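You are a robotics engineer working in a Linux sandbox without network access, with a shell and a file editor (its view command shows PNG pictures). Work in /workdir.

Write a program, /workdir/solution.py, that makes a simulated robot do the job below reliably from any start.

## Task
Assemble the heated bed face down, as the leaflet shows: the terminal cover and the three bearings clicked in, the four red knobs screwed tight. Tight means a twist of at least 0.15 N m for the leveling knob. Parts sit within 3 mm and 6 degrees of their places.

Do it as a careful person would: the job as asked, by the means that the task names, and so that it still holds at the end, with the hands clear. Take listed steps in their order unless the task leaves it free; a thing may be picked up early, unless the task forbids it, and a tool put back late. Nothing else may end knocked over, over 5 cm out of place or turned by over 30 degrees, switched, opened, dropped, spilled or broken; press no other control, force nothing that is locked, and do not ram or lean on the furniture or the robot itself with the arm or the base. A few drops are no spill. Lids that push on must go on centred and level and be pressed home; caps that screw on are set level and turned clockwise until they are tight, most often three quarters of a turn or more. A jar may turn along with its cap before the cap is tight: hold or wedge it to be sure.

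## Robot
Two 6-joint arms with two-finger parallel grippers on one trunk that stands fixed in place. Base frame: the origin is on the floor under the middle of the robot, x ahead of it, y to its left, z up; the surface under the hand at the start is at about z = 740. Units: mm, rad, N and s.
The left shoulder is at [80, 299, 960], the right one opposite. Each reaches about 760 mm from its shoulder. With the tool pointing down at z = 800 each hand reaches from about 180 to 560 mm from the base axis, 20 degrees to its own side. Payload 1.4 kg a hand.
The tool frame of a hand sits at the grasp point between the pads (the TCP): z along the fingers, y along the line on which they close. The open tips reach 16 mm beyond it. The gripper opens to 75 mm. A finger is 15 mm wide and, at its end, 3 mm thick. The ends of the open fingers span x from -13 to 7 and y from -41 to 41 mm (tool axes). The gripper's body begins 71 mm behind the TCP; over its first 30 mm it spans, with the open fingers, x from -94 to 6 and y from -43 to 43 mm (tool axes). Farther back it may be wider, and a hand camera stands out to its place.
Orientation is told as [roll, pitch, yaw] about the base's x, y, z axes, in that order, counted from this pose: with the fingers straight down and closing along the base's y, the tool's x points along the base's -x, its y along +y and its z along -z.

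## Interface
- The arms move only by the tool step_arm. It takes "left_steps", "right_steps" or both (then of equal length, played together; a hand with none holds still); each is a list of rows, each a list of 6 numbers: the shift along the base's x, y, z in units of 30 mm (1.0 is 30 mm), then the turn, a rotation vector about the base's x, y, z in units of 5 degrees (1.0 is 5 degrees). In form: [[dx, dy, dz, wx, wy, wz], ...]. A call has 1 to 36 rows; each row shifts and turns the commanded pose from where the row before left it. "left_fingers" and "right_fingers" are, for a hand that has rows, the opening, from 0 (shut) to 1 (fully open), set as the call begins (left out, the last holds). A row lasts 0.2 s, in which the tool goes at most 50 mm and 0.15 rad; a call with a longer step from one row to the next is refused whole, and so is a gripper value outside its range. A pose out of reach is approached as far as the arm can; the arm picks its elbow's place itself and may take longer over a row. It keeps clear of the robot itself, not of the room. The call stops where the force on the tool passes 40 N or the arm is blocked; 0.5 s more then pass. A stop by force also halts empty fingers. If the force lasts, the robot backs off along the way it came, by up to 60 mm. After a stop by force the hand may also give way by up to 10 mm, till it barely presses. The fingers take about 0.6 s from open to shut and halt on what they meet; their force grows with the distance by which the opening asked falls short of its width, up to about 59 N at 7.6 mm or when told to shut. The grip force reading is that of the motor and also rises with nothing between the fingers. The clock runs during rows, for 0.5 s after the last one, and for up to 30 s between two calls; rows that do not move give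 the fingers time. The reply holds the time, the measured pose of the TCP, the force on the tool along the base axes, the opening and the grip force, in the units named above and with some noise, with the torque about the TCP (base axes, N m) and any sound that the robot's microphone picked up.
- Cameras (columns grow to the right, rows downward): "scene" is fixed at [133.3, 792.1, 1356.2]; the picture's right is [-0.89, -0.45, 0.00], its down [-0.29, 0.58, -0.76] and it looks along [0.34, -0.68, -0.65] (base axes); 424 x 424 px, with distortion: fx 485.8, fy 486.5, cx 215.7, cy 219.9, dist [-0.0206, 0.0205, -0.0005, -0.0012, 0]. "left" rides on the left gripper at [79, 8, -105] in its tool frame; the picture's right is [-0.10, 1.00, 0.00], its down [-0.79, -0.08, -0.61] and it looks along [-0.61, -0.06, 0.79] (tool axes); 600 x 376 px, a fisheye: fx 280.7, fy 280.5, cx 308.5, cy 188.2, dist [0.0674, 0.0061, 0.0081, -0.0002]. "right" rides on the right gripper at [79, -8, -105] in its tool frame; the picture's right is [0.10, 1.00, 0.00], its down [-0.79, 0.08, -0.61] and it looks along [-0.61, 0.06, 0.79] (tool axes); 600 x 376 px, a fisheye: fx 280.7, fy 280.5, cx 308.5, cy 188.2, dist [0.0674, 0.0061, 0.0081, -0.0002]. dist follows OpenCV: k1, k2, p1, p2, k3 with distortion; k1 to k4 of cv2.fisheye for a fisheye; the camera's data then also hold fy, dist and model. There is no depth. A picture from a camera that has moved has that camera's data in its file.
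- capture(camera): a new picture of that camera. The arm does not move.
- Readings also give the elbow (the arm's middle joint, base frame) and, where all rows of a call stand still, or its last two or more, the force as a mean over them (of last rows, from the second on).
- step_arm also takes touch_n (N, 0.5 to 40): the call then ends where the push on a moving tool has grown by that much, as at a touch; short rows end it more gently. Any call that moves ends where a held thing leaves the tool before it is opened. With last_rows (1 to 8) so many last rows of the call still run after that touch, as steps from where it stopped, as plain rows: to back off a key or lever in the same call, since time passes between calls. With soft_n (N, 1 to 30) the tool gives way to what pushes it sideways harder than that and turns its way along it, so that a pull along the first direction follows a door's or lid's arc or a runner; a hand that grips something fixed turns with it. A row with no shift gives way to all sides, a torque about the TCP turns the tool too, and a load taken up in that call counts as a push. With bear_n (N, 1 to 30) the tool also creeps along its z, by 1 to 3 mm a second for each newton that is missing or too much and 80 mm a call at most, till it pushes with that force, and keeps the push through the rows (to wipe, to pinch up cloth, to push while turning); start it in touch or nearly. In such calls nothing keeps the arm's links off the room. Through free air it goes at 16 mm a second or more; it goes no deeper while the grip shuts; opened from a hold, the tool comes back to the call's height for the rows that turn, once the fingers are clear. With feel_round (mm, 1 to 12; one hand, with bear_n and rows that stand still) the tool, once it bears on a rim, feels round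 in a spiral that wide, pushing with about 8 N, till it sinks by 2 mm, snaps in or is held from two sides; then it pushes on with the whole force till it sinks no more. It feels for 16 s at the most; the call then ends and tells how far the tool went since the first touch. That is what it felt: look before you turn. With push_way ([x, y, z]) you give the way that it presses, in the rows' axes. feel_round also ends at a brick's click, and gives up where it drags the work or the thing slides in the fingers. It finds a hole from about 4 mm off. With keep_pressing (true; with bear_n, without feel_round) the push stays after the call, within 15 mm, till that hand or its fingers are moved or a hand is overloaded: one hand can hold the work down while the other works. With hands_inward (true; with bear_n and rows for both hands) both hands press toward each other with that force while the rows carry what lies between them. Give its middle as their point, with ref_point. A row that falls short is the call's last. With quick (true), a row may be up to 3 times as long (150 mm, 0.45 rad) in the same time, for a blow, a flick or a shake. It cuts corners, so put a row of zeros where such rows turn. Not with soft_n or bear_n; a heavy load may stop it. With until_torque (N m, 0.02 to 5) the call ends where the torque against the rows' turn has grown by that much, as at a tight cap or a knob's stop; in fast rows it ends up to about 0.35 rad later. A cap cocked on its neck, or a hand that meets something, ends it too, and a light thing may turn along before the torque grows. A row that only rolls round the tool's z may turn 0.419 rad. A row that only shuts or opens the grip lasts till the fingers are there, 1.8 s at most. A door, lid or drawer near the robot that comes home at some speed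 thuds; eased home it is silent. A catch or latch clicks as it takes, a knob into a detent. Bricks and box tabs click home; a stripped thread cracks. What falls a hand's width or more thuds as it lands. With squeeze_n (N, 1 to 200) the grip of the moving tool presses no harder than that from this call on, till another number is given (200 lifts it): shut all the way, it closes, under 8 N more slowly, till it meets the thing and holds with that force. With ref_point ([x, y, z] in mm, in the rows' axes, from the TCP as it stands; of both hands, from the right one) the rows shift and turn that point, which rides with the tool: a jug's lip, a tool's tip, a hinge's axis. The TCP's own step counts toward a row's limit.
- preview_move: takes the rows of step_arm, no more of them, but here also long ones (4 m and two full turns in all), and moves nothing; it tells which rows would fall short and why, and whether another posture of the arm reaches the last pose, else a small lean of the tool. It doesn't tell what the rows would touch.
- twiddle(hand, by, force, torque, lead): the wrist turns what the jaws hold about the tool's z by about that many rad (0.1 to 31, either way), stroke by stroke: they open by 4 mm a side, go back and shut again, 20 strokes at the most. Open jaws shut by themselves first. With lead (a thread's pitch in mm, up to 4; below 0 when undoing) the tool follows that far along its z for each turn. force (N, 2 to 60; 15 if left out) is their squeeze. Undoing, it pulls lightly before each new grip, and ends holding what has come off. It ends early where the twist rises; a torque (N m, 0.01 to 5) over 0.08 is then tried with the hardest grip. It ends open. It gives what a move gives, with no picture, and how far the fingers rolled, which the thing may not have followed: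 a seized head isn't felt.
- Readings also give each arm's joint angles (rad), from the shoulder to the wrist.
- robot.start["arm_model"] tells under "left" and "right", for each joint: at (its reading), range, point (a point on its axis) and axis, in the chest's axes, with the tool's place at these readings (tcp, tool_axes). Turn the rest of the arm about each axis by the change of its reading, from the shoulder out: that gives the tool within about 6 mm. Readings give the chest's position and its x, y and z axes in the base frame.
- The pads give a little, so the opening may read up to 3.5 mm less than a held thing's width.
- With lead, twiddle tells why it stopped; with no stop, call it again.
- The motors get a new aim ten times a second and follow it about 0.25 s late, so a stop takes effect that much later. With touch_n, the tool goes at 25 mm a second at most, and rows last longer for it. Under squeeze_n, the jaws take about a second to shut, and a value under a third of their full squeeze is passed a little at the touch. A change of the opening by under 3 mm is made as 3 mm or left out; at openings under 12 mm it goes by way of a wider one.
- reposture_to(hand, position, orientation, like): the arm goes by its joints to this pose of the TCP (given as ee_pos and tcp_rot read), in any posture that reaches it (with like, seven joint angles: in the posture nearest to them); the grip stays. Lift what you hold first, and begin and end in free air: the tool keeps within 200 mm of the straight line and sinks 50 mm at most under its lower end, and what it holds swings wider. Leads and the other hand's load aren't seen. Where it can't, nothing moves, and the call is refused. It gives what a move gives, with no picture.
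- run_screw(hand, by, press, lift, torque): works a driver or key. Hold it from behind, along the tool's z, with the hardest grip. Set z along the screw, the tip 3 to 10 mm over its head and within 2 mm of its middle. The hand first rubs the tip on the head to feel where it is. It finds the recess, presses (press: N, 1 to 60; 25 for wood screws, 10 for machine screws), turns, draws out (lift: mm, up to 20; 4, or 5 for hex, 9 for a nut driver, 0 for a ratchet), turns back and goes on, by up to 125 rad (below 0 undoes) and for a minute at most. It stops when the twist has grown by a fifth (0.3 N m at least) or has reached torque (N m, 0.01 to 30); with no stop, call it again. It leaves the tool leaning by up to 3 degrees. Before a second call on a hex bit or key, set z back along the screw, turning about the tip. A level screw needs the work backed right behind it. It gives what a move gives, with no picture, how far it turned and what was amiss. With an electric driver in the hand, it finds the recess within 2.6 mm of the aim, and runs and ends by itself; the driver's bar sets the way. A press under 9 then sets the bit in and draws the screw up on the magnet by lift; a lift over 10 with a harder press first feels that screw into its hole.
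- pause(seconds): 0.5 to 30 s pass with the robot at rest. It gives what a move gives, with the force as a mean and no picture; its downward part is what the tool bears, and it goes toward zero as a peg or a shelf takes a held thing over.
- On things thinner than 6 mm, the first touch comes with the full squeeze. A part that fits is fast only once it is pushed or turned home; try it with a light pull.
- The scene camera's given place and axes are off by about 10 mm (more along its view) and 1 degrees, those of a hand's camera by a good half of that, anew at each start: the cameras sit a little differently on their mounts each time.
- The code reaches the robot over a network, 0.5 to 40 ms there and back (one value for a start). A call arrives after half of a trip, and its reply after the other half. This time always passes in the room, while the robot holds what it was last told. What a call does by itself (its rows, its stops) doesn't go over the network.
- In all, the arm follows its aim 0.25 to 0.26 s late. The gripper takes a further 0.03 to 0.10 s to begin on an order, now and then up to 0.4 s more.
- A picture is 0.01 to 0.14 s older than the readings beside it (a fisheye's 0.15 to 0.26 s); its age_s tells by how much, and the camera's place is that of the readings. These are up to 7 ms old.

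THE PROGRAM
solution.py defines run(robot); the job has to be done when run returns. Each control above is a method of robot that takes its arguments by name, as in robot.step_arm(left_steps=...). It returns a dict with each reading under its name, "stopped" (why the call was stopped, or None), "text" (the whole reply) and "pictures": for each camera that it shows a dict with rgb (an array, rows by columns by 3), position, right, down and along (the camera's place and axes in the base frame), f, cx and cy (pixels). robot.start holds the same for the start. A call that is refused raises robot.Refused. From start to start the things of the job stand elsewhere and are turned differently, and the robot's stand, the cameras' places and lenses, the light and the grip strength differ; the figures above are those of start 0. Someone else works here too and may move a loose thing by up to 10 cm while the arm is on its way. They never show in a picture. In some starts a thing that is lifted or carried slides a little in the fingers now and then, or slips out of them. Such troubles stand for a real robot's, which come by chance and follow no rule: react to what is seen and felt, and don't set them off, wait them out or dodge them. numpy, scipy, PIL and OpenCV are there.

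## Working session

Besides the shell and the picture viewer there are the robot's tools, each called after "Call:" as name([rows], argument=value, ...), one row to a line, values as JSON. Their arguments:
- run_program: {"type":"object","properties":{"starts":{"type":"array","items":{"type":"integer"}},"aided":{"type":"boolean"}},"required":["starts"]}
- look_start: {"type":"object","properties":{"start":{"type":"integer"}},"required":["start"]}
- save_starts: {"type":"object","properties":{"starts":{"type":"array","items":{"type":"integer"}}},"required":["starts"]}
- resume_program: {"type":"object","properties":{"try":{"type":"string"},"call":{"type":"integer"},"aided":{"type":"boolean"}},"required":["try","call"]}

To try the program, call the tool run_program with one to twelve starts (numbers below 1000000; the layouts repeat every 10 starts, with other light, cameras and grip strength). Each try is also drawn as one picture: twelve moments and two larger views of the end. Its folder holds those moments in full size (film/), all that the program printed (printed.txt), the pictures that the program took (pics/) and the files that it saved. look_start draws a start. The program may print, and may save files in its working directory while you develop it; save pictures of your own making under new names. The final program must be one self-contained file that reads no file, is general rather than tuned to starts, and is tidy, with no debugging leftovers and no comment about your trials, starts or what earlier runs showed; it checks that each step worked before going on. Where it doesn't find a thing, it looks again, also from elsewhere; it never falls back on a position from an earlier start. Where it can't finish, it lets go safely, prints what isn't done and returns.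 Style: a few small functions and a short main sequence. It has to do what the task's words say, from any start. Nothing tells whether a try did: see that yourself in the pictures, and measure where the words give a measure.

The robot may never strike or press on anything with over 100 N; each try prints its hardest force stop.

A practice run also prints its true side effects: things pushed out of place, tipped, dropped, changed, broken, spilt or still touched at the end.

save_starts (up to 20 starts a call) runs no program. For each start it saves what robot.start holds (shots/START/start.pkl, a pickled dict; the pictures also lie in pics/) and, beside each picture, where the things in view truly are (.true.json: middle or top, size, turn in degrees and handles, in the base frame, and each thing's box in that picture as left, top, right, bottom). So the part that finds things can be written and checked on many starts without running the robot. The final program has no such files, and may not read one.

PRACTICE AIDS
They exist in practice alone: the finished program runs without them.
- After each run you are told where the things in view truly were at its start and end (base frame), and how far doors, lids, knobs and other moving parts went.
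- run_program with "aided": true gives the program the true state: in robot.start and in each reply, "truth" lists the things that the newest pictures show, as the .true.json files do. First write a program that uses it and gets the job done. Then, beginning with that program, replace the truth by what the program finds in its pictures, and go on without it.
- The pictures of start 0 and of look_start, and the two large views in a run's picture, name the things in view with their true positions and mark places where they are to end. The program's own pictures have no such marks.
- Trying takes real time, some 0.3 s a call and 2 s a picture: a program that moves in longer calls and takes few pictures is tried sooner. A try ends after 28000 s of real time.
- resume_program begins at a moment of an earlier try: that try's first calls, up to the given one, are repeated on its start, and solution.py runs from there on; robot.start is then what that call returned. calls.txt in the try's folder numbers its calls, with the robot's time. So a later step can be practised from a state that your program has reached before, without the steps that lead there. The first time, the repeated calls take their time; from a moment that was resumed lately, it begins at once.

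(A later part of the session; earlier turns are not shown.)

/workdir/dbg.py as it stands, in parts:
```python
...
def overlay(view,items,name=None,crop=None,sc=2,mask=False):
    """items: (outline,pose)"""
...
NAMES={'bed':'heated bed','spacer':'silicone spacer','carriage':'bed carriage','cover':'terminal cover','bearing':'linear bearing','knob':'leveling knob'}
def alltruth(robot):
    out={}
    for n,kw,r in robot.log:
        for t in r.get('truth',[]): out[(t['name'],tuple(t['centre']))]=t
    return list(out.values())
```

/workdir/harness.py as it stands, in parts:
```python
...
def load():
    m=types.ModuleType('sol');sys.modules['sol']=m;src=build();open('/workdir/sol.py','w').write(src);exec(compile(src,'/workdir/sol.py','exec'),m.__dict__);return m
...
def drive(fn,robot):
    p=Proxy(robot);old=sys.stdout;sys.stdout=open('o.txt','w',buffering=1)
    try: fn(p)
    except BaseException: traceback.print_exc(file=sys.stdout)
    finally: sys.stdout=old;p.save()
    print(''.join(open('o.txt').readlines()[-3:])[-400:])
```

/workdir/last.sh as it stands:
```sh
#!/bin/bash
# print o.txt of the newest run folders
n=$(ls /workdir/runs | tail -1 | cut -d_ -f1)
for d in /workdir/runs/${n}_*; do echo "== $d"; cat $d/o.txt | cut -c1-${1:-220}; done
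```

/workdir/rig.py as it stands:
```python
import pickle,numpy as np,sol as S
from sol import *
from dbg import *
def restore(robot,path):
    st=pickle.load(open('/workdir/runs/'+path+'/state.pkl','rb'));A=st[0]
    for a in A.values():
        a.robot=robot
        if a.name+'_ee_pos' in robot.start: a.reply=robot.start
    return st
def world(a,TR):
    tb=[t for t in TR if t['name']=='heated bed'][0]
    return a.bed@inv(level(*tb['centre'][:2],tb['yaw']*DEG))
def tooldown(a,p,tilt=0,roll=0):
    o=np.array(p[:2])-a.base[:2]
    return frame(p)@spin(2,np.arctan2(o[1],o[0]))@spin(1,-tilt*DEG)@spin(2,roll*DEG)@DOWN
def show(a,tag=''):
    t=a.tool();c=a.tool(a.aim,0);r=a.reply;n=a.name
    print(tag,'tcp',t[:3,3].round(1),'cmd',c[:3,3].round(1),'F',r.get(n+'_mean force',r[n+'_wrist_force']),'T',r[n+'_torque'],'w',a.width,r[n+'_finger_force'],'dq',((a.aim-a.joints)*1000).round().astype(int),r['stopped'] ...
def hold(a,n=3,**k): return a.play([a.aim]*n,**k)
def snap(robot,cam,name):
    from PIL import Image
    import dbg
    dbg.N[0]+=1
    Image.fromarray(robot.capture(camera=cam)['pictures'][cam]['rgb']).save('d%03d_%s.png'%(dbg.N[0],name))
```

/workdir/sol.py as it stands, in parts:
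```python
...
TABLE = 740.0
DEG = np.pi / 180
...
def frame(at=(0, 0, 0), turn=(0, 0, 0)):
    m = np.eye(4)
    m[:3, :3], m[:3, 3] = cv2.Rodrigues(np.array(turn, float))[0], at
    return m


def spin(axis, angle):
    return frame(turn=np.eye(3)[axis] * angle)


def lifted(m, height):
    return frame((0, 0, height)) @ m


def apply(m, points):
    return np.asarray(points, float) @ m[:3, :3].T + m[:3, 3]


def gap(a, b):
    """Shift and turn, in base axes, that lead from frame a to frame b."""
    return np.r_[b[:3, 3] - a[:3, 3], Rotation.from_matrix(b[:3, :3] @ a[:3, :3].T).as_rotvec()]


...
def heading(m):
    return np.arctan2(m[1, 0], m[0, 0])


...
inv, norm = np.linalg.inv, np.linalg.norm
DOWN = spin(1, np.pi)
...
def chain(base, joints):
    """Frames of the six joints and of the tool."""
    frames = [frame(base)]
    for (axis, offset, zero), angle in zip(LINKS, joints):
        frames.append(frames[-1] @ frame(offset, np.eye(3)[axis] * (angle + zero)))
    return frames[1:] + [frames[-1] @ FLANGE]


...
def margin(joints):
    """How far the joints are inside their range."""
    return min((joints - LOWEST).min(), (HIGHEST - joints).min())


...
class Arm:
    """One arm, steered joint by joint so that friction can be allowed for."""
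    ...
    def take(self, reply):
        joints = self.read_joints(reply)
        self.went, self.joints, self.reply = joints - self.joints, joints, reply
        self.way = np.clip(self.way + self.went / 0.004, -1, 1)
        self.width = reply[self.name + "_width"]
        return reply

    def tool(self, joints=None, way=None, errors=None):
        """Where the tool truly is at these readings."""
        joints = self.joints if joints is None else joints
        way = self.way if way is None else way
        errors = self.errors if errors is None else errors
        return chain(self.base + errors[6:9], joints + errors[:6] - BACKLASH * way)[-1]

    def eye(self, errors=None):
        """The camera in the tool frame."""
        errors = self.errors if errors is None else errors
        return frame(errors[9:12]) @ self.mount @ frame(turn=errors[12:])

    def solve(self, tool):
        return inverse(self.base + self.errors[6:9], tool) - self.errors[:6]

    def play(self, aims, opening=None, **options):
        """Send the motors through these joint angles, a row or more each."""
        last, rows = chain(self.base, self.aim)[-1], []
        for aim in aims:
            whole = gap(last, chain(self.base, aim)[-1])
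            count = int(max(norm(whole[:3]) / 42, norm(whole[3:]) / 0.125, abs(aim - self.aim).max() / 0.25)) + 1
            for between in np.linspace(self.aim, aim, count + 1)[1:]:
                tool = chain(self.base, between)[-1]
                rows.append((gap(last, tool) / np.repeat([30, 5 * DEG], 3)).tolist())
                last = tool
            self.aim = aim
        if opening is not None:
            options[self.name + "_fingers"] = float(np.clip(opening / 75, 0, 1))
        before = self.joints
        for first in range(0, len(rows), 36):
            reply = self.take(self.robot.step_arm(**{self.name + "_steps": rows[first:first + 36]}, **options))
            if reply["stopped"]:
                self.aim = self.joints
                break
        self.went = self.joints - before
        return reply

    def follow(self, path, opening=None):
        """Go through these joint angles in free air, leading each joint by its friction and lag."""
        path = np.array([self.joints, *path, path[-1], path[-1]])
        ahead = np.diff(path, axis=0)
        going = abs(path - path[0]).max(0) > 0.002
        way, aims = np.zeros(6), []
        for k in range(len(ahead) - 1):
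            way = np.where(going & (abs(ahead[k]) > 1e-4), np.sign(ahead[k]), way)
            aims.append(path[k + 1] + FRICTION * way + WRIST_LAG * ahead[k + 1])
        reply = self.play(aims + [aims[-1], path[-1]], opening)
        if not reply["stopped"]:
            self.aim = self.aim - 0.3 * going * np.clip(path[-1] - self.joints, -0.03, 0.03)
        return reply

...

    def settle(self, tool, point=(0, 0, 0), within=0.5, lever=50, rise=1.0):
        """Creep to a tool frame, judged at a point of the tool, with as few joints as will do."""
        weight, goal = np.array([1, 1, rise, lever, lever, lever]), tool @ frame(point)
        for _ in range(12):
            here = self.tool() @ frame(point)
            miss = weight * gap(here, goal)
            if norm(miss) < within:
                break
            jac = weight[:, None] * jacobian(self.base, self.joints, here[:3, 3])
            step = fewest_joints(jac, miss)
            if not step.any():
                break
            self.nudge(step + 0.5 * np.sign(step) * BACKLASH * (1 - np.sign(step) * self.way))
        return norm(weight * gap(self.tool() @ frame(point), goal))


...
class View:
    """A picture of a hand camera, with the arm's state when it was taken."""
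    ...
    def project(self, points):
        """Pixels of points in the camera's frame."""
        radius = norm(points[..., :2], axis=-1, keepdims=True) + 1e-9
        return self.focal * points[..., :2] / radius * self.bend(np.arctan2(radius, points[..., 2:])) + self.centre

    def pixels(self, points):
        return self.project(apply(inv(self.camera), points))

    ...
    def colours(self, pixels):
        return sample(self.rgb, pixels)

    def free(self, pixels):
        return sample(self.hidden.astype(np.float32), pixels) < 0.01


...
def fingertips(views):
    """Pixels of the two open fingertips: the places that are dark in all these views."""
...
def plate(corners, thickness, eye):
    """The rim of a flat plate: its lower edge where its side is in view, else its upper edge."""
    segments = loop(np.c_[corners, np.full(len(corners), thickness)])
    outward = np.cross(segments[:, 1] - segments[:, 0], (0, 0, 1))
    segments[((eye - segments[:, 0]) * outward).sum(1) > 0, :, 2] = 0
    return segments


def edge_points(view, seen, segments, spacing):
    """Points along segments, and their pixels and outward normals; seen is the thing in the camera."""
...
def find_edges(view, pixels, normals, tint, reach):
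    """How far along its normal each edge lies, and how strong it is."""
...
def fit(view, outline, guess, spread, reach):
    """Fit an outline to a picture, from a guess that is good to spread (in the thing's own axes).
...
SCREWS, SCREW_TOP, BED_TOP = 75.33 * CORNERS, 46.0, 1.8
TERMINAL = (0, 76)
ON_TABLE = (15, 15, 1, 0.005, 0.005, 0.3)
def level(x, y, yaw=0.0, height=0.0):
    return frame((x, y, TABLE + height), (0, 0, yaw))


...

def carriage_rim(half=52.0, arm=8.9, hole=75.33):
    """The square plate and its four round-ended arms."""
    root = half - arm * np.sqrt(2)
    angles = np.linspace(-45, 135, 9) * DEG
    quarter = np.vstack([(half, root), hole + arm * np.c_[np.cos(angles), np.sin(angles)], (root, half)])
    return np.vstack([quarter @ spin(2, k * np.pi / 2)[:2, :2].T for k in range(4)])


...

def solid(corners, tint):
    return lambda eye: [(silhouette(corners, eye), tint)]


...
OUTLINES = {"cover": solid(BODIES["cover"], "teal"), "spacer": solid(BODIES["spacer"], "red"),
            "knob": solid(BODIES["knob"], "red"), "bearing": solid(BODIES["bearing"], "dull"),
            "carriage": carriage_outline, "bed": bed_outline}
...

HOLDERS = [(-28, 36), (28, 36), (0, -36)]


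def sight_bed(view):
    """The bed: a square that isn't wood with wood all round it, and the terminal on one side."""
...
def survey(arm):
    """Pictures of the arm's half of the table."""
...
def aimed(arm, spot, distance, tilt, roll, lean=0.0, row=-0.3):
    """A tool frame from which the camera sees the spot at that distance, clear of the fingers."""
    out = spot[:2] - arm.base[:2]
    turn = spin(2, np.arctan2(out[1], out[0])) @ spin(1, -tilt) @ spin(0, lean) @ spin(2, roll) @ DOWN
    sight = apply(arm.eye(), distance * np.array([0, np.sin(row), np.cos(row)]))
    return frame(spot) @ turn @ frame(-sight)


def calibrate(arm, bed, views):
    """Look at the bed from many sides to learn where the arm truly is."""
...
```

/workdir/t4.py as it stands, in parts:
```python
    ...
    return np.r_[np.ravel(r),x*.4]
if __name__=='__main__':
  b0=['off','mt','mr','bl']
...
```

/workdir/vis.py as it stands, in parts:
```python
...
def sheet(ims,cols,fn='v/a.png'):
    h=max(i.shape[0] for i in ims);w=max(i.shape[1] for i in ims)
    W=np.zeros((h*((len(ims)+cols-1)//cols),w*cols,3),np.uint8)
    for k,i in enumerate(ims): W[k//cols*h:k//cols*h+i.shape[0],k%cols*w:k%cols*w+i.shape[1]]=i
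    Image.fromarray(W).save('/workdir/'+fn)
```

Call:
resume_program(try="018_start0", call=72, aided=true)

```text
start 0: the program ran to its end; ended at 324 s after 161 calls; force stops 0; side effects: none; picture: runs/021_start0/film.png
truly, at the start (base frame, mm): heated bed middle [470.0, 100.0, 763.0], turned -90.0 degrees; silicone spacer middle [638.0, 140.0, 749.0], turned -167.0 degrees; silicone spacer middle [310.0, 474.0, 749.0], turned 56.0 degrees; silicone spacer middle [471.0, 228.0, 749.0], turned -121.0 degrees; silicone spacer middle [309.0, 434.0, 749.0], turned 115.0 degrees; bed carriage middle [441.0, -232.0, 752.0], turned -83.0 degrees; terminal cover middle [523.0, 428.0, 747.0], turned 69.0 degrees; linear bearing middle [402.0, 329.0, 747.0], turned -77.0 degrees; linear bearing middle [315.0, 232.0, 747.0], turned -21.0 degrees; linear bearing middle [602.0, 303.0, 747.0], turned -72.0 degrees; leveling knob middle [331.0, 20.0, 746.0], turned 42.0 degrees; leveling knob middle [534.0, -90.0, 746.0], turned 155.0 degrees; leveling knob middle [459.0, -67.0, 746.0], turned 168.0 degrees; leveling knob middle [296.0, -202.0, 746.0], turned -168.0 degrees; bearing rest middle [505.0, 310.0, 748.0], turned -90.0 degrees
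truly, at the end (base frame, mm): heated bed middle [470.0, 100.0, 763.0], turned -90.0 degrees; silicone spacer middle [638.0, 140.0, 749.0], turned -167.0 degrees; silicone spacer middle [310.0, 474.0, 749.0], turned 56.0 degrees; silicone spacer middle [471.0, 228.0, 749.0], turned -121.0 degrees; silicone spacer middle [309.0, 434.0, 749.0], turned 115.0 degrees; bed carriage middle [441.0, -232.0, 752.0], turned -83.0 degrees; terminal cover middle [523.0, 428.0, 747.0], turned 69.0 degrees; linear bearing middle [402.0, 329.0, 747.0], turned -77.0 degrees; linear bearing middle [315.0, 232.0, 747.0], turned -21.0 degrees; linear bearing middle [602.0, 303.0, 747.0], turned -72.0 degrees; leveling knob middle [331.0, 20.0, 746.0], turned 42.0 degrees; leveling knob middle [534.0, -90.0, 746.0], turned 155.0 degrees; leveling knob middle [459.0, -67.0, 746.0], turned 168.0 degrees; leveling knob middle [296.0, -202.0, 746.0], turned -168.0 degrees; bearing rest middle [505.0, 310.0, 748.0], turned -90.0 degrees; leaflet middle [786.0, 100.0, 873.0], turned -93.0 degrees
Refused: row 17 steps farther than a row can; nothing moved
```

```bash
cd /workdir && ./last.sh 330
```

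```text
== /workdir/runs/021_start0
left 420 130 0 0 share 0.98 bed z at tip [-0.9  1.3  1.2] tip z [1.3, -1.4, -1.7, -1.5]
left 420 130 20 0 share 0.92 bed z at tip [-0.3  0.7  0.7] tip z [-1.1, -1.4, -1.5, -1.5]
left 420 130 40 0 share 0.60 bed z at tip [0.6 0.1 0.1] tip z [1.3, 0.4, -0.6, -1.1]
left 450 130 10 80 share 0.93 bed z at tip [-1.4 -0.6  0.1] tip z [-1.8, -1.8, -2.0, -2.1]
left 450 130 10 -80 share 0.94 bed z at tip [0.5 0.5 0.4] tip z [-1.1, -1.3, -1.5, -1.6]
left 380 400 0 0 share 0.00 bed z at tip [ 0. -0.  0.] tip z [-3.2, -3.5, -4.0, -4.0]
left 560 370 35 0 share 0.00 bed z at tip [ 0. -0.  0.] tip z [-1.9, -2.8, -3.3, -3.4]
right 420 60 10 0 share 0.91 bed z at tip [-1.8 -2.7 -0.3] tip z [-0.1, -2.3, -2.6, -2.8]
right 420 60 25 0 share 0.80 bed z at tip [-1.1 -0.7 -0.4] tip z [2.7, -1.8, -1.7, -1.9]
right 420 60 40 0 share 0.57 bed z at tip [0.2 1.7 0.1] tip z [0.5, -0.7, -0.8, -1.2]
right 420 60 10 90 share 0.94 bed z at tip [-1.3  0.5  0.1] tip z [-0.9, -1.9, -2.3, -2.4]
Traceback (most recent call last):
  File "/workdir/harness.py", line 22, in drive
    try: fn(p)
         ~~^^^
  File "solution.py", line 16, in main
    a.line(lifted(T,80),30,opening=30);a.line(lifted(T,8));a.settle(lifted(T,8),within=1)
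    ~~~~~~^^^^^^^^^^^^^^^^^^^^^^^^^^^^
  File "/workdir/sol.py", line 213, in line
    return self.follow(path, opening)
           ~~~~~~~~~~~^^^^^^^^^^^^^^^
  File "/workdir/sol.py", line 195, in follow
    reply = self.play(aims + [aims[-1], path[-1]], opening)
  File "/workdir/sol.py", line 179, in play
    reply = self.take(self.robot.step_arm(**{self.name + "_steps": rows[first:first + 36]}, **options))
                      ~~~~~~~~~~~~~~~~~~~^^^^^^^^^^^^^^^^^^^^^^^^^^^^^^^^^^^^^^^^^^^^^^^^^^^^^^^^^^^^^
  File "/workdir/harness.py", line 14, in g
    r=f(**kw);s.truth=r.get('truth',s.truth);q={k:v for k,v in r.items() if k!='text' or n!='capture'}
Refused: row 17 steps farther than a row can; nothing moved
```

```bash
cd /workdir && python - <<'E'
s=open('p1_base.py').read()
old=s[s.index("        last, rows = chain(self.base, self.aim)[-1], []"):s.index("        if opening is not None:")]
new='''        rows = []
        for aim in aims:
            for count in itertools.count(1):
                tools = [chain(self.base, joints)[-1] for joints in np.linspace(self.aim, aim, count + 1)]
                steps = np.array([gap(*pair) for pair in zip(tools, tools[1:])])
                if max(norm(steps[:, :3], axis=1).max() / 48, norm(steps[:, 3:], axis=1).max() / 0.145,
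                       abs(aim - self.aim).max() / count / 0.25) < 1:
                    break
            rows += (steps / np.repeat([30, 5 * DEG], 3)).tolist()
            self.aim = aim
'''
s=s.replace(old,new)
s=s.replace('''            if reply["stopped"]:
                self.aim = self.joints
                break
''','''            if reply["stopped"]:
                self.rest()
                break
''')
s=s.replace('''    def follow(self, path''','''    def rest(self):
        """Tell the motors to stay where they are."""
        self.take(self.robot.reposture_to(hand=self.name, position=self.reply[self.name + "_ee_pos"],
                                          orientation=self.reply[self.name + "_tcp_rot"]))
        self.aim = self.joints - self.went

    def follow(self, path''')
s=s.replace('''    def settle(self''','''    def travel(self, tool, height=110, opening=None):
        """Go to a tool frame by the joints, with the grasp point at least this far over the table."""
        here = self.tool(way=0)
        up, over = (lifted(m, max(TABLE + height - m[2, 3], 0)) for m in (here, tool))
        path = []
        for start, end, pace in ((here, up, 0.06), (up, over, 0.1), (over, tool, 0.06)):
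            start, end = self.solve(start), self.solve(end)
            for joints in np.linspace(start, end, int(abs(end - start).max() / pace) + 2)[1:]:
                sag = min(self.tool(start)[2, 3], self.tool(end)[2, 3]) - self.tool(joints)[2, 3]
                path.append(self.solve(lifted(self.tool(joints, 0), sag)) if sag > 2 else joints)
        return self.follow(path, opening)

    def settle(self''')
open('p1_base.py','w').write(s)
E
cat > solution.py <<'E'
import sys
sys.path.insert(0,'/workdir')
import harness,pickle,time
S=harness.load()
from sol import *
from dbg import *
from rig import *
def main(robot):
    A,V,TR=restore(robot,'018_start0');W={}
    def looks(a,tag,spot,specs):
        for d,tilt,roll,lean in specs:
            T=aimed(a,spot,d,tilt*DEG,roll*DEG,lean*DEG,-0.35)
            if margin(a.solve(T))<0 or T[2,3]<TABLE+60: print('skip',tag,d,tilt,roll,lean,T[2,3],a.solve(T));continue
            a.travel(T,opening=75);v=View(a);W.setdefault(tag,[]).append(v);overlay(v,[],tag,sc=1)
    a=A['right'];X=world(a,TR)
    looks(a,'car',apply(X,[441,-232,TABLE+8]),[(190,-17,0,0),(230,-17,0,0),(190,10,0,0),(210,30,0,0),(190,0,90,0),(190,0,-90,0),(210,0,90,25),(210,0,-90,-25),(210,0,90,-25),(210,0,-90,25)])
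    looks(a,'knob',apply(X,[296,-202,TABLE+8]),[(180,-17,0,0),(200,30,0,0)])
    a.travel(frame((230,a.side*420,950))@DOWN)
    a=A['left'];X=world(a,TR)
    looks(a,'term',apply(X,[546,100,TABLE+8]),[(190,-5,0,0),(200,10,0,0),(220,30,0,0),(190,10,90,0),(190,10,-90,0),(210,10,90,25),(210,10,-90,-25),(210,10,90,-25),(210,10,-90,25)])
    looks(a,'cover',apply(X,[523,428,TABLE+8]),[(190,-5,0,0),(200,30,0,0),(190,10,90,0)])
    looks(a,'bear',apply(X,[402,329,TABLE+8]),[(180,-15,0,0),(200,30,0,0),(180,10,90,0)])
    pickle.dump((A,W,TR),open('state.pkl','wb'))
def run(robot): harness.drive(main,robot)
E
```

```text
(no output)
```

Call:
resume_program(try="018_start0", call=72, aided=true)

```text
start 0: the program ran to its end; ended at 245 s after 47 calls; force stops 0; side effects: none; picture: runs/022_start0/film.png
truly, at the start (base frame, mm): heated bed middle [470.0, 100.0, 763.0], turned -90.0 degrees; silicone spacer middle [638.0, 140.0, 749.0], turned -167.0 degrees; silicone spacer middle [310.0, 474.0, 749.0], turned 56.0 degrees; silicone spacer middle [471.0, 228.0, 749.0], turned -121.0 degrees; silicone spacer middle [309.0, 434.0, 749.0], turned 115.0 degrees; bed carriage middle [441.0, -232.0, 752.0], turned -83.0 degrees; terminal cover middle [523.0, 428.0, 747.0], turned 69.0 degrees; linear bearing middle [402.0, 329.0, 747.0], turned -77.0 degrees; linear bearing middle [315.0, 232.0, 747.0], turned -21.0 degrees; linear bearing middle [602.0, 303.0, 747.0], turned -72.0 degrees; leveling knob middle [331.0, 20.0, 746.0], turned 42.0 degrees; leveling knob middle [534.0, -90.0, 746.0], turned 155.0 degrees; leveling knob middle [459.0, -67.0, 746.0], turned 168.0 degrees; leveling knob middle [296.0, -202.0, 746.0], turned -168.0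 degrees; bearing rest middle [505.0, 310.0, 748.0], turned -90.0 degrees
truly, at the end (base frame, mm): heated bed middle [470.0, 100.0, 763.0], turned -90.0 degrees; silicone spacer middle [638.0, 140.0, 749.0], turned -167.0 degrees; silicone spacer middle [310.0, 474.0, 749.0], turned 56.0 degrees; silicone spacer middle [471.0, 228.0, 749.0], turned -121.0 degrees; silicone spacer middle [309.0, 434.0, 749.0], turned 115.0 degrees; bed carriage middle [441.0, -232.0, 752.0], turned -83.0 degrees; terminal cover middle [523.0, 428.0, 747.0], turned 69.0 degrees; linear bearing middle [402.0, 329.0, 747.0], turned -77.0 degrees; linear bearing middle [315.0, 232.0, 747.0], turned -21.0 degrees; linear bearing middle [602.0, 303.0, 747.0], turned -72.0 degrees; leveling knob middle [331.0, 20.0, 746.0], turned 42.0 degrees; leveling knob middle [534.0, -90.0, 746.0], turned 155.0 degrees; leveling knob middle [459.0, -67.0, 746.0], turned 168.0 degrees; leveling knob middle [296.0, -202.0, 746.0], turned -168.0 degrees; bearing rest middle [505.0, 310.0, 748.0], turned -90.0 degrees
skip term 200 10 0 0 829.9740038839172 [-0.381  1.345  0.245  1.401 -0.048  0.024]
skip term 210 10 90 -25 822.878160358147 [-0.056  1.306  0.502  1.336 -0.518  1.237]
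skip cover 190 -5 0 0 816.353834473782 [ 0.27   1.4    0.245  1.608 -0.052  0.024]
```

```bash
cd /workdir && ./last.sh 330; ls runs/022_start0 | grep ^d0 | tr '\n' ' '
```

```text
== /workdir/runs/022_start0
skip car 190 -17 0 0 817.3059668321376 [ 0.201  1.41   0.265  1.809 -0.046 -0.1  ]
skip car 230 -17 0 0 857.2832964611264 [ 0.198  1.338  0.265  1.881 -0.046 -0.098]
skip term 190 -5 0 0 816.353834473782 [-0.38   1.412  0.245  1.596 -0.052  0.023]
skip term 200 10 0 0 829.9740038839172 [-0.381  1.345  0.245  1.401 -0.048  0.024]
skip term 210 10 90 -25 822.878160358147 [-0.056  1.306  0.502  1.336 -0.518  1.237]
skip cover 190 -5 0 0 816.353834473782 [ 0.27   1.4    0.245  1.608 -0.052  0.024]
d001_car.png d002_car.png d003_car.png d004_car.png d005_car.png d006_car.png d007_car.png d008_car.png d009_knob.png d010_knob.png d011_term.png d012_term.png d013_term.png d014_term.png d015_term.png d016_term.png d017_cover.png d018_cover.png d019_bear.png d020_bear.png d021_bear.png 
```

```bash
cd /workdir && cat > sh.py <<'E'
# sheet: sh.py RUN pattern cols scale [crop l t r b]
import sys,glob,numpy as np,cv2
from PIL import Image
import vis
run,pat,cols,sc=sys.argv[1],sys.argv[2],int(sys.argv[3]),float(sys.argv[4]);crop=list(map(int,sys.argv[5:9]))
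fs=[]
for p in pat.split(','): fs+=sorted(glob.glob(f'runs/{run}*/d*{p}*.png'))
ims=[]
for f in fs:
    im=np.array(Image.open(f).convert('RGB'))
    if crop: im=im[crop[1]:crop[3],crop[0]:crop[2]]
    im=cv2.resize(im,None,fx=sc,fy=sc,interpolation=cv2.INTER_CUBIC if sc>1 else cv2.INTER_AREA)
    cv2.putText(im,f.split('/')[-1][1:-4],(3,12),0,0.45,(255,255,0),1);ims.append(im)
vis.sheet(ims,cols)
E
python sh.py 022 car 3 1.6 150 0 450 260
```

```text
(no output)
```

View /workdir/v/a.png

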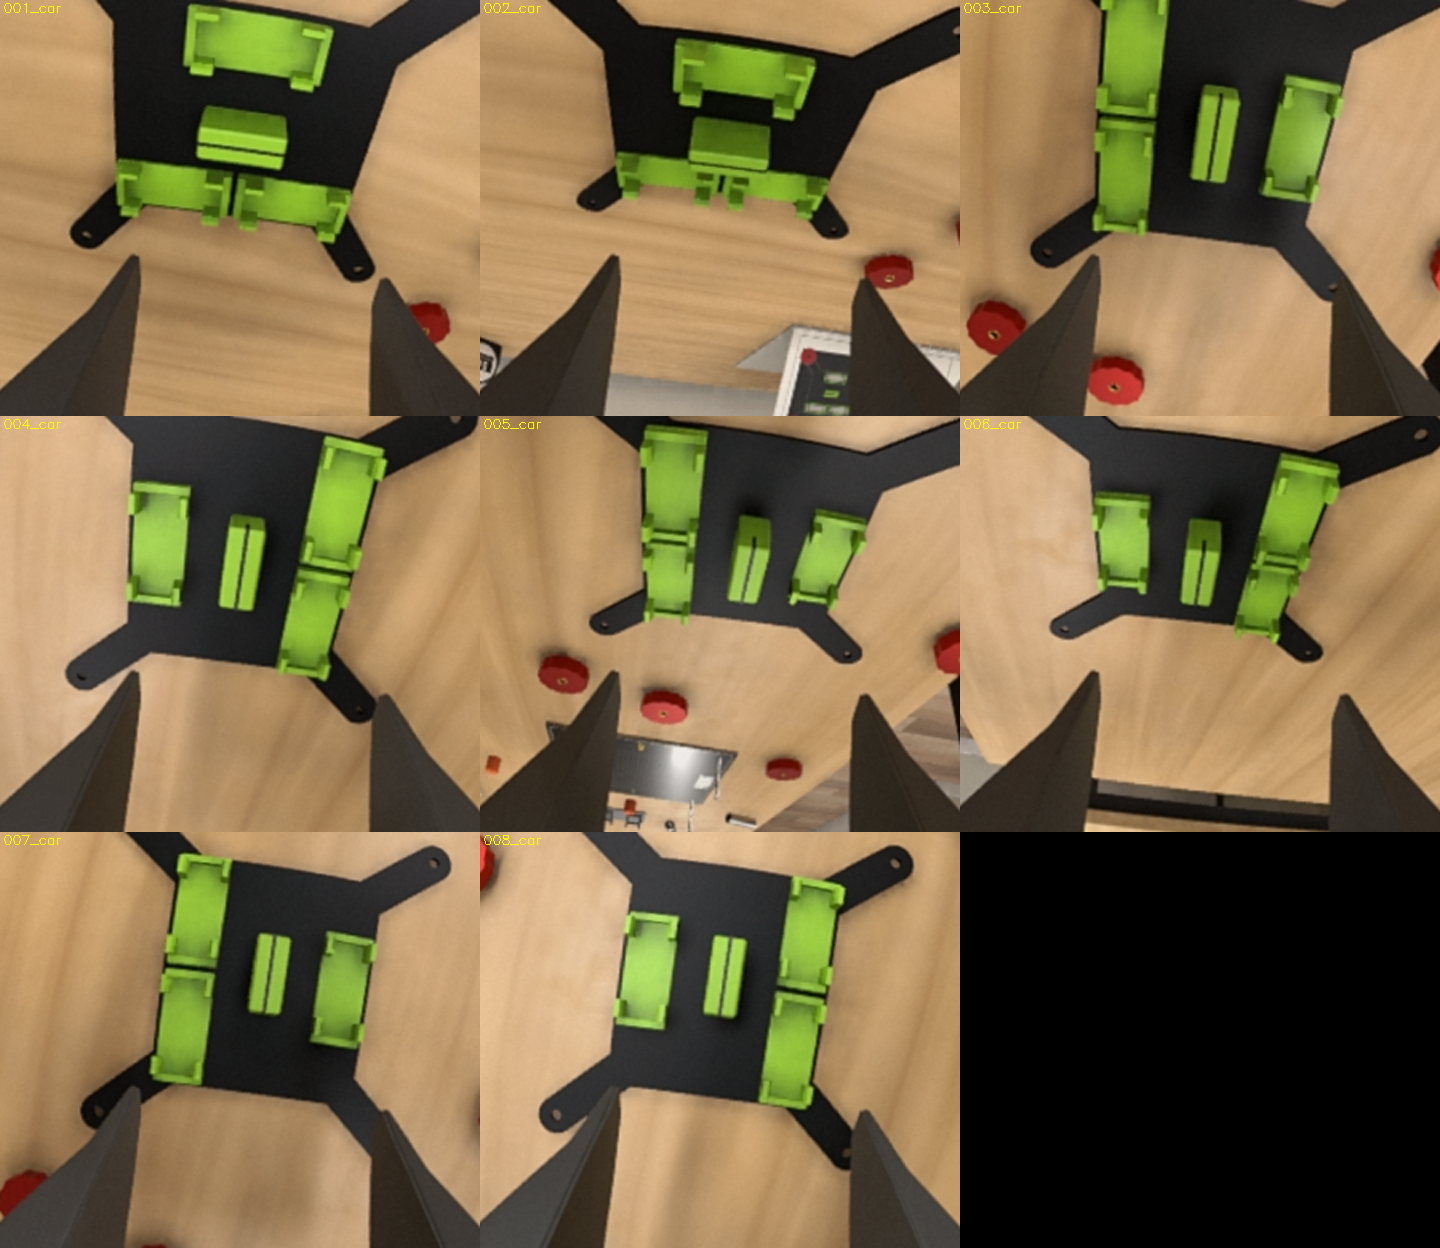

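```bash
cd /workdir && cat > t14.py <<'E'
import harness,pickle;S=harness.load()
from sol import *
from dbg import *
from rig import world
import vis
A,W,TR=pickle.load(open('runs/022_start0/state.pkl','rb'))
X=world(A['right'],TR);g=X@level(441,-232,-83*DEG)
def ortho(v,pose,h,x0,x1,y0,y1,sc,grid=10):
    xs=np.arange(x0,x1,1/sc);ys=np.arange(y1,y0,-1/sc)
    P=np.stack(np.meshgrid(xs,ys,[h]),-1)[:,:,0]
    im=np.clip(v.colours(v.pixels(apply(pose,P)))*1.15,0,255).astype(np.uint8).copy()
    for x in range(int(np.ceil(x0/grid))*grid,int(x1),grid):
        for y in range(int(np.ceil(y0/grid))*grid,int(y1)+1,grid):
            cv2.drawMarker(im,(int(round((x-x0)*sc)),int(round((y1-y)*sc))),(255,0,255) if x and y else (0,255,255),cv2.MARKER_CROSS,5)
    return im
if __name__=='__main__':
  P=[]
  for v in W['car']:
    p,s=fit(v,carriage_outline,g,(8,8,3,.01,.01,.1),12);P.append(p);print(gap(g,p)*np.repeat([1,57.3],3),s)
  # joint fit of rim parameters
  def rim(par):
    hx,hy,arm,hole,end,th=par
    ang=np.linspace(-45,135,9)*DEG
    out=[]
    for k in range(4):
        a,b=(hx,hy) if k%2==0 else (hy,hx)
        q=np.vstack([(a,a-arm*2**.5),hole+arm*np.c_[np.cos(ang),np.sin(ang)],(b-arm*2**.5,b)])
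        out.append(q@spin(2,k*np.pi/2)[:2,:2].T)
    return np.vstack(out)
  par=np.array([52,52,8.9,75.33,0,3.])
  for it in range(4):
    obs=[]
    for v,p in zip(W['car'],P):
        seen=inv(v.camera)@p;seg=plate(rim(par),par[5],inv(seen)[:3,3])
        pts,uv,n=edge_points(v,seen,seg,2);f=v.free(uv);o,st=find_edges(v,uv,n,'dull',3);ok=f&(st>30)
        # barycentric place on the segments
        d=seg[:,1]-seg[:,0];t=np.clip(((pts[:,None]-seg[:,0])*d).sum(-1)/(d*d).sum(-1),0,1);e=norm(seg[:,0]+t[...,None]*d-pts[:,None],axis=-1);i=e.argmin(1)
        obs.append((i[ok],t[np.arange(len(i)),i][ok],(uv+o[:,None]*n)[ok],n[ok]))
    def res(x):
        r=[]
        for k,(v,p,(i,t,uv,n)) in enumerate(zip(W['car'],P,obs)):
            d=x[6+6*k:12+6*k];seen=inv(v.camera)@p@frame(d[:3],d[3:]/100);seg=plate(rim(x[:6]),x[5],inv(inv(v.camera)@p)[:3,3])
            r.append(((v.project(apply(seen,seg[i,0]+t[:,None]*(seg[i,1]-seg[i,0])))-uv)*n).sum(1));r.append(gap(g,p@frame(d[:3],d[3:]/100))/[3,3,1,.01,.01,.02])
        return np.r_[np.concatenate(r),x[4],(x[3]-75.33)*0.1]
    x=least_squares(res,np.r_[par,np.zeros(6*len(P))],loss='soft_l1',f_scale=.3).x;par=x[:6]
    P=[p@frame(x[6+6*k:9+6*k],x[9+6*k:12+6*k]/100) for k,p in enumerate(P)];print(par,np.median(abs(res(x))))
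  pickle.dump(P,open('v/carP.pkl','wb'))
  vis.sheet([ortho(W['car'][k],P[k],3,-90,90,-90,90,4) for k in (6,7)],2)
E
python t14.py
```

```text
[-3.4926 -5.0762  7.6671 -0.7026  0.7501  2.2155] 0.2719546742209632
[-2.5526 -4.812  -1.6444 -0.1869  1.6888  0.5526] 0.38046272493573263
[ 1.0134 -2.2314 -0.0479 -0.2685  0.0897  0.7215] 0.31343283582089554
[-6.2035 -3.4726 -0.943   0.6149  0.2544  1.6617] 0.3306878306878307
[ -1.0537 -11.2083   2.4015   2.116   -0.2528  -0.6152] 0.43561643835616437
[-5.4531  3.9424  2.8699 -1.805  -0.784   1.2635] 0.41823056300268097
[-0.6924  0.6088  3.1865 -0.1984  0.0971  0.7058] 0.32608695652173914
[-9.1752 -0.7173 -3.5589 -0.3737  0.4363 -0.8024] 0.3002610966057441
[53.866  51.2169  9.0766 74.7442 -0.      2.534 ] 1.1020348087124647
[54.5967 50.947   9.1728 74.5387 -0.      2.2987] 0.8392367693444998
[55.0404 51.1701  9.2667 74.6578 -0.      1.9234] 0.5934094559537576
[54.9343 50.9164  9.2038 74.368  -0.      2.0751] 0.49276584146510405
```

View /workdir/v/a.png

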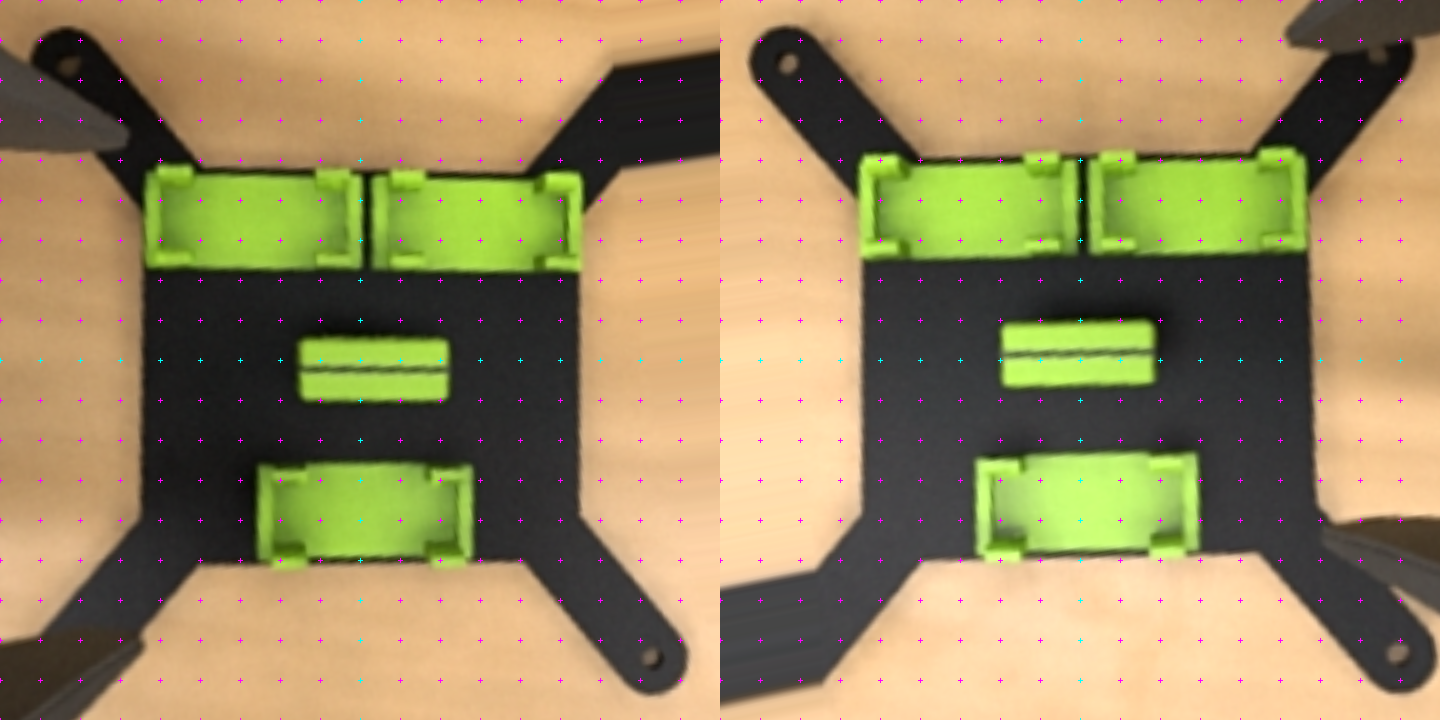

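```bash
cd /workdir && python - <<'E'
s=open('t14.py').read()
old=s[s.index("  def rim(par):"):s.index("  for it in range(4):")]
new='''  def rim(par):
    hx,hy,arm,jx,jy,th=par;hole=75.33
    a0=np.arctan2(hole-(jx+hy)/2,hole-(hx+jy)/2);ang=a0+np.linspace(-90,90,9)*DEG
    q=np.vstack([(hx,jx),hole+arm*np.c_[np.cos(ang),np.sin(ang)],(jy,hy)])
    return np.vstack([q,q[::-1]*(-1,1),-q,q[::-1]*(1,-1)])
  par=np.array([55.5,50,9,39.5,42,2.5])
  P=[fit(v,lambda eye:[(plate(rim(par),par[5],eye),'dull')],g,(8,8,3,.01,.01,.1),12)[0] for v in W['car']]
'''
s=s.replace(old,new).replace("return np.r_[np.concatenate(r),x[4],(x[3]-75.33)*0.1]","return np.concatenate(r)")
s=s.replace("  pickle.dump(P,","  for p in P: print(gap(g,p)*np.repeat([1,57.3],3))\n  pickle.dump(P,")
s=s.replace("vis.sheet([ortho(W['car'][k],P[k],3,-90,90,-90,90,4) for k in (6,7)],2)","vis.sheet([ortho(W['car'][k],P[k],h,-60,60,-55,55,4) for h in (3,12,25) for k in (7,3,0)],3)")
open('t14.py','w').write(s)
E
python t14.py | tail -12
```

```text
[56.0099 50.0715  9.2304 38.2187 41.5093  2.6003] 0.3532522221209782
[56.0147 50.0715  9.253  38.1517 41.5027  2.5709] 0.07709398193200638
[56.0171 50.0745  9.2558 38.1553 41.5002  2.5671] 0.07854647130459577
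[56.0143 50.0791  9.2549 38.1547 41.5046  2.5697] 0.08214350691984176
[-3.721  -5.6283 -3.6435  0.0303  0.707   0.0574]
[-3.0243 -3.8417 -2.8302 -0.2361  0.4995  0.2243]
[-1.17   -4.4911 -2.6376 -0.3087  0.3215 -0.1087]
[-4.3672 -1.2473 -3.3629  0.4422  0.4525  0.6271]
[-2.8678 -4.9084 -4.191  -0.0194  0.4126  0.0398]
[-5.7341 -2.4135 -3.0904 -0.0341  1.0193  0.4009]
[-3.2376 -2.9425 -2.5888 -0.213   0.6831 -0.0583]
[-6.9698 -3.2197 -4.4246  0.1605  0.2354  0.5544]
```

View /workdir/v/a.png

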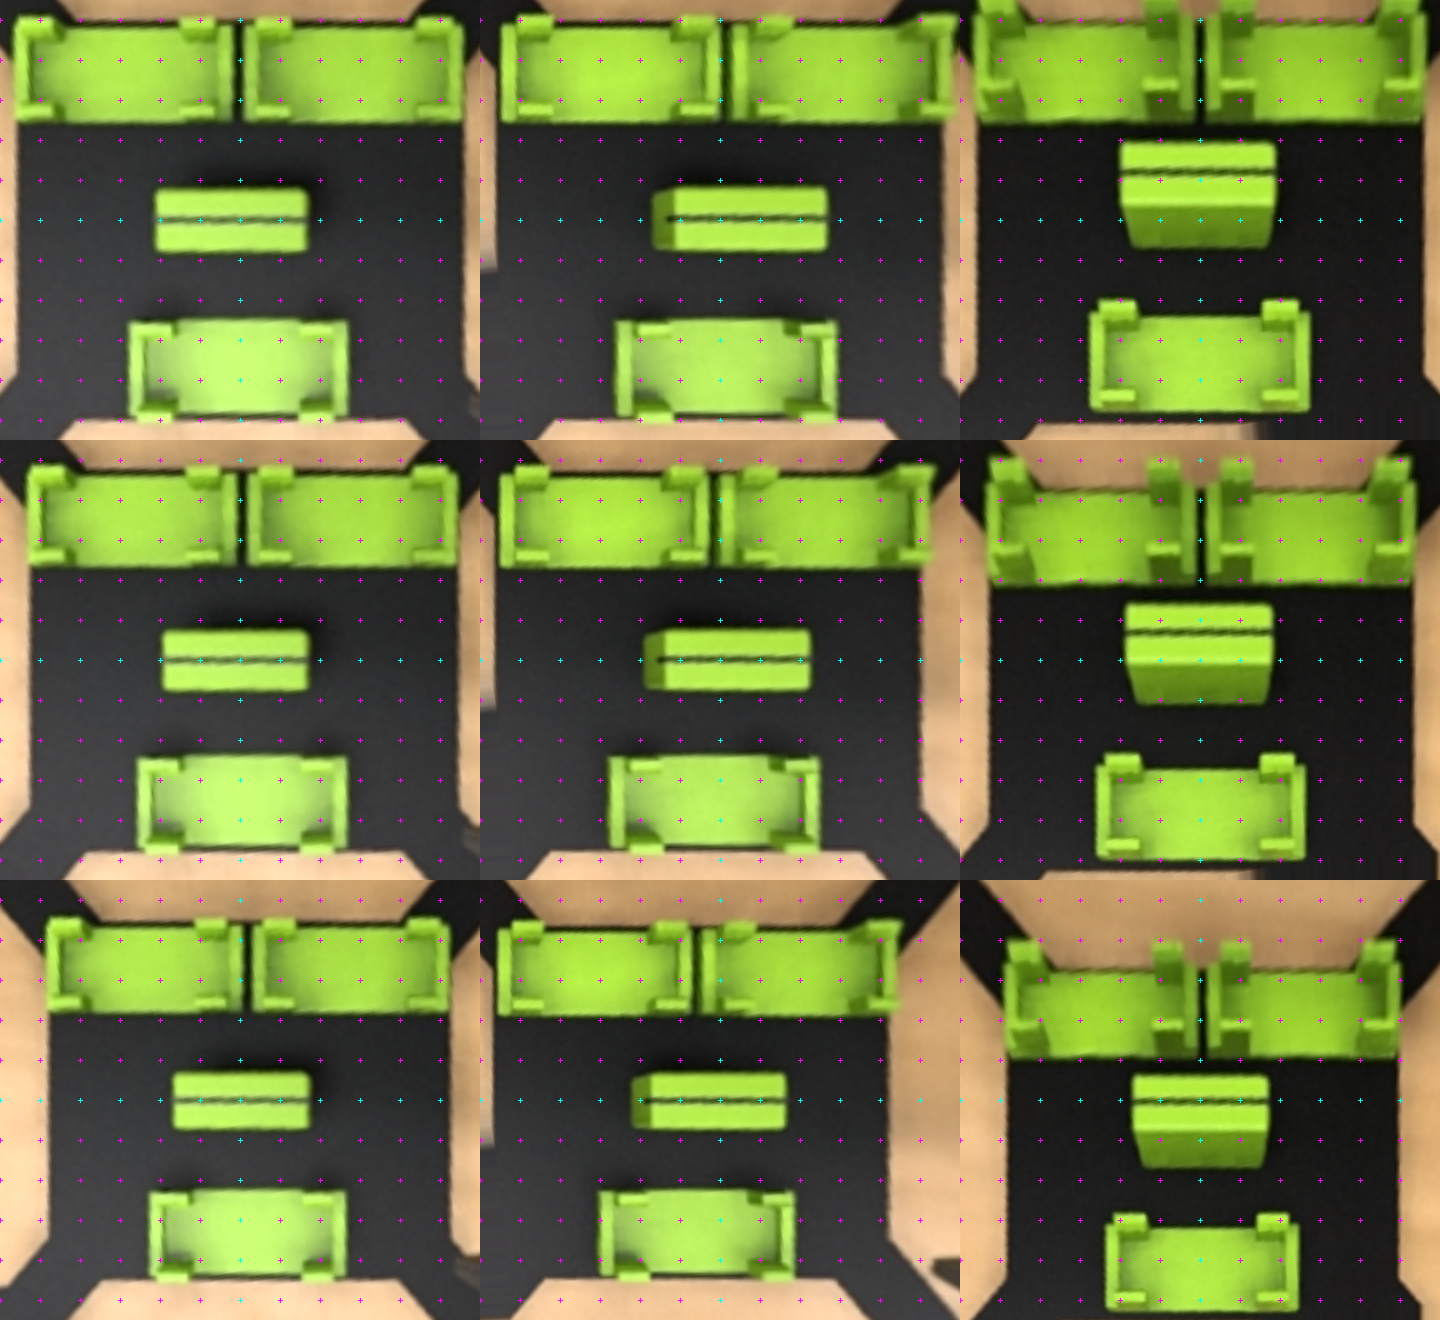

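```bash
cd /workdir && python - <<'E'
s=open('p3_things.py').read()
old=s[s.index("def carriage_rim("):s.index("def solid(")]
new='''def carriage_rim():
    """The plate and its four round-ended arms."""
    angles = np.linspace(-40.4, 139.6, 9) * DEG
    quarter = np.vstack([(56, 38.15), SCREWS[0] + 9.25 * np.c_[np.cos(angles), np.sin(angles)], (41.5, 50.05)])
    return np.vstack([quarter, quarter[::-1] * (-1, 1), -quarter, quarter[::-1] * (1, -1)])


def carriage_outline(eye):
    return [(plate(carriage_rim(), PLATE_TOP, eye), "dull")]


'''
s=s.replace(old,new).replace("TERMINAL = (0, 76)","TERMINAL, HOLDERS, PLATE_TOP = (0, 76), [(-28.5, 36.5), (28.5, 36.5), (0, -36.5)], 2.5").replace("HOLDERS = [(-28, 36), (28, 36), (0, -36)]\n\n\n","")
open('p3_things.py','w').write(s)
E
cat > solution.py <<'E'
import sys
sys.path.insert(0,'/workdir')
import harness,pickle,time
S=harness.load()
from sol import *
from dbg import *
from rig import *
def main(robot):
    A={n:Arm(robot,n) for n in('left','right')}
    park=lambda a:a.travel(frame((230,a.side*420,950))@DOWN)
    for a in A.values(): park(a)
    a=A['right'];V=survey(a)
    beds=[b for v in V for b in sight_bed(v)];b=max(beds,key=lambda p:p[1])[0]
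    a.bed=calibrate(a,level(*b[:2,3],heading(b)),V);TR=alltruth(robot);X=world(a,TR);D=[];rng=np.random.default_rng(1)
    for kind in ('bed','carriage'):
        t=[t for t in TR if t['name']==NAMES[kind]][0];g=level(*t['centre'][:2],t['yaw']*DEG)
        for roll in (0,-30,-70,-100,-60,-20,0,0,0,30,70,100,60,20,0,0):
            for _ in range(200):
                T=aimed(a,(X@g)[:3,3],rng.uniform(200,400),rng.uniform(-0.1,0.8),roll*DEG,rng.uniform(-.3,.3),rng.uniform(-.4,-.1))
                if margin(a.solve(T))>0.03 and min(T[2,3],(T@a.eye())[2,3]-30)>TABLE+75: break
            else: continue
            a.travel(T);v=View(a);p,s=fit(v,OUTLINES[kind],X@g,(15,15,8,.03,.03,.05),14)
            if s>0.6: D.append((kind,v.joints,v.way,inv(v.camera)@p,g,s))
    print(len(D),fingertips(V))
    pickle.dump((a,D,fingertips(V),V[0]),open('state.pkl','wb'))
def run(robot): harness.drive(main,robot)
E
```

```text
(no output)
```

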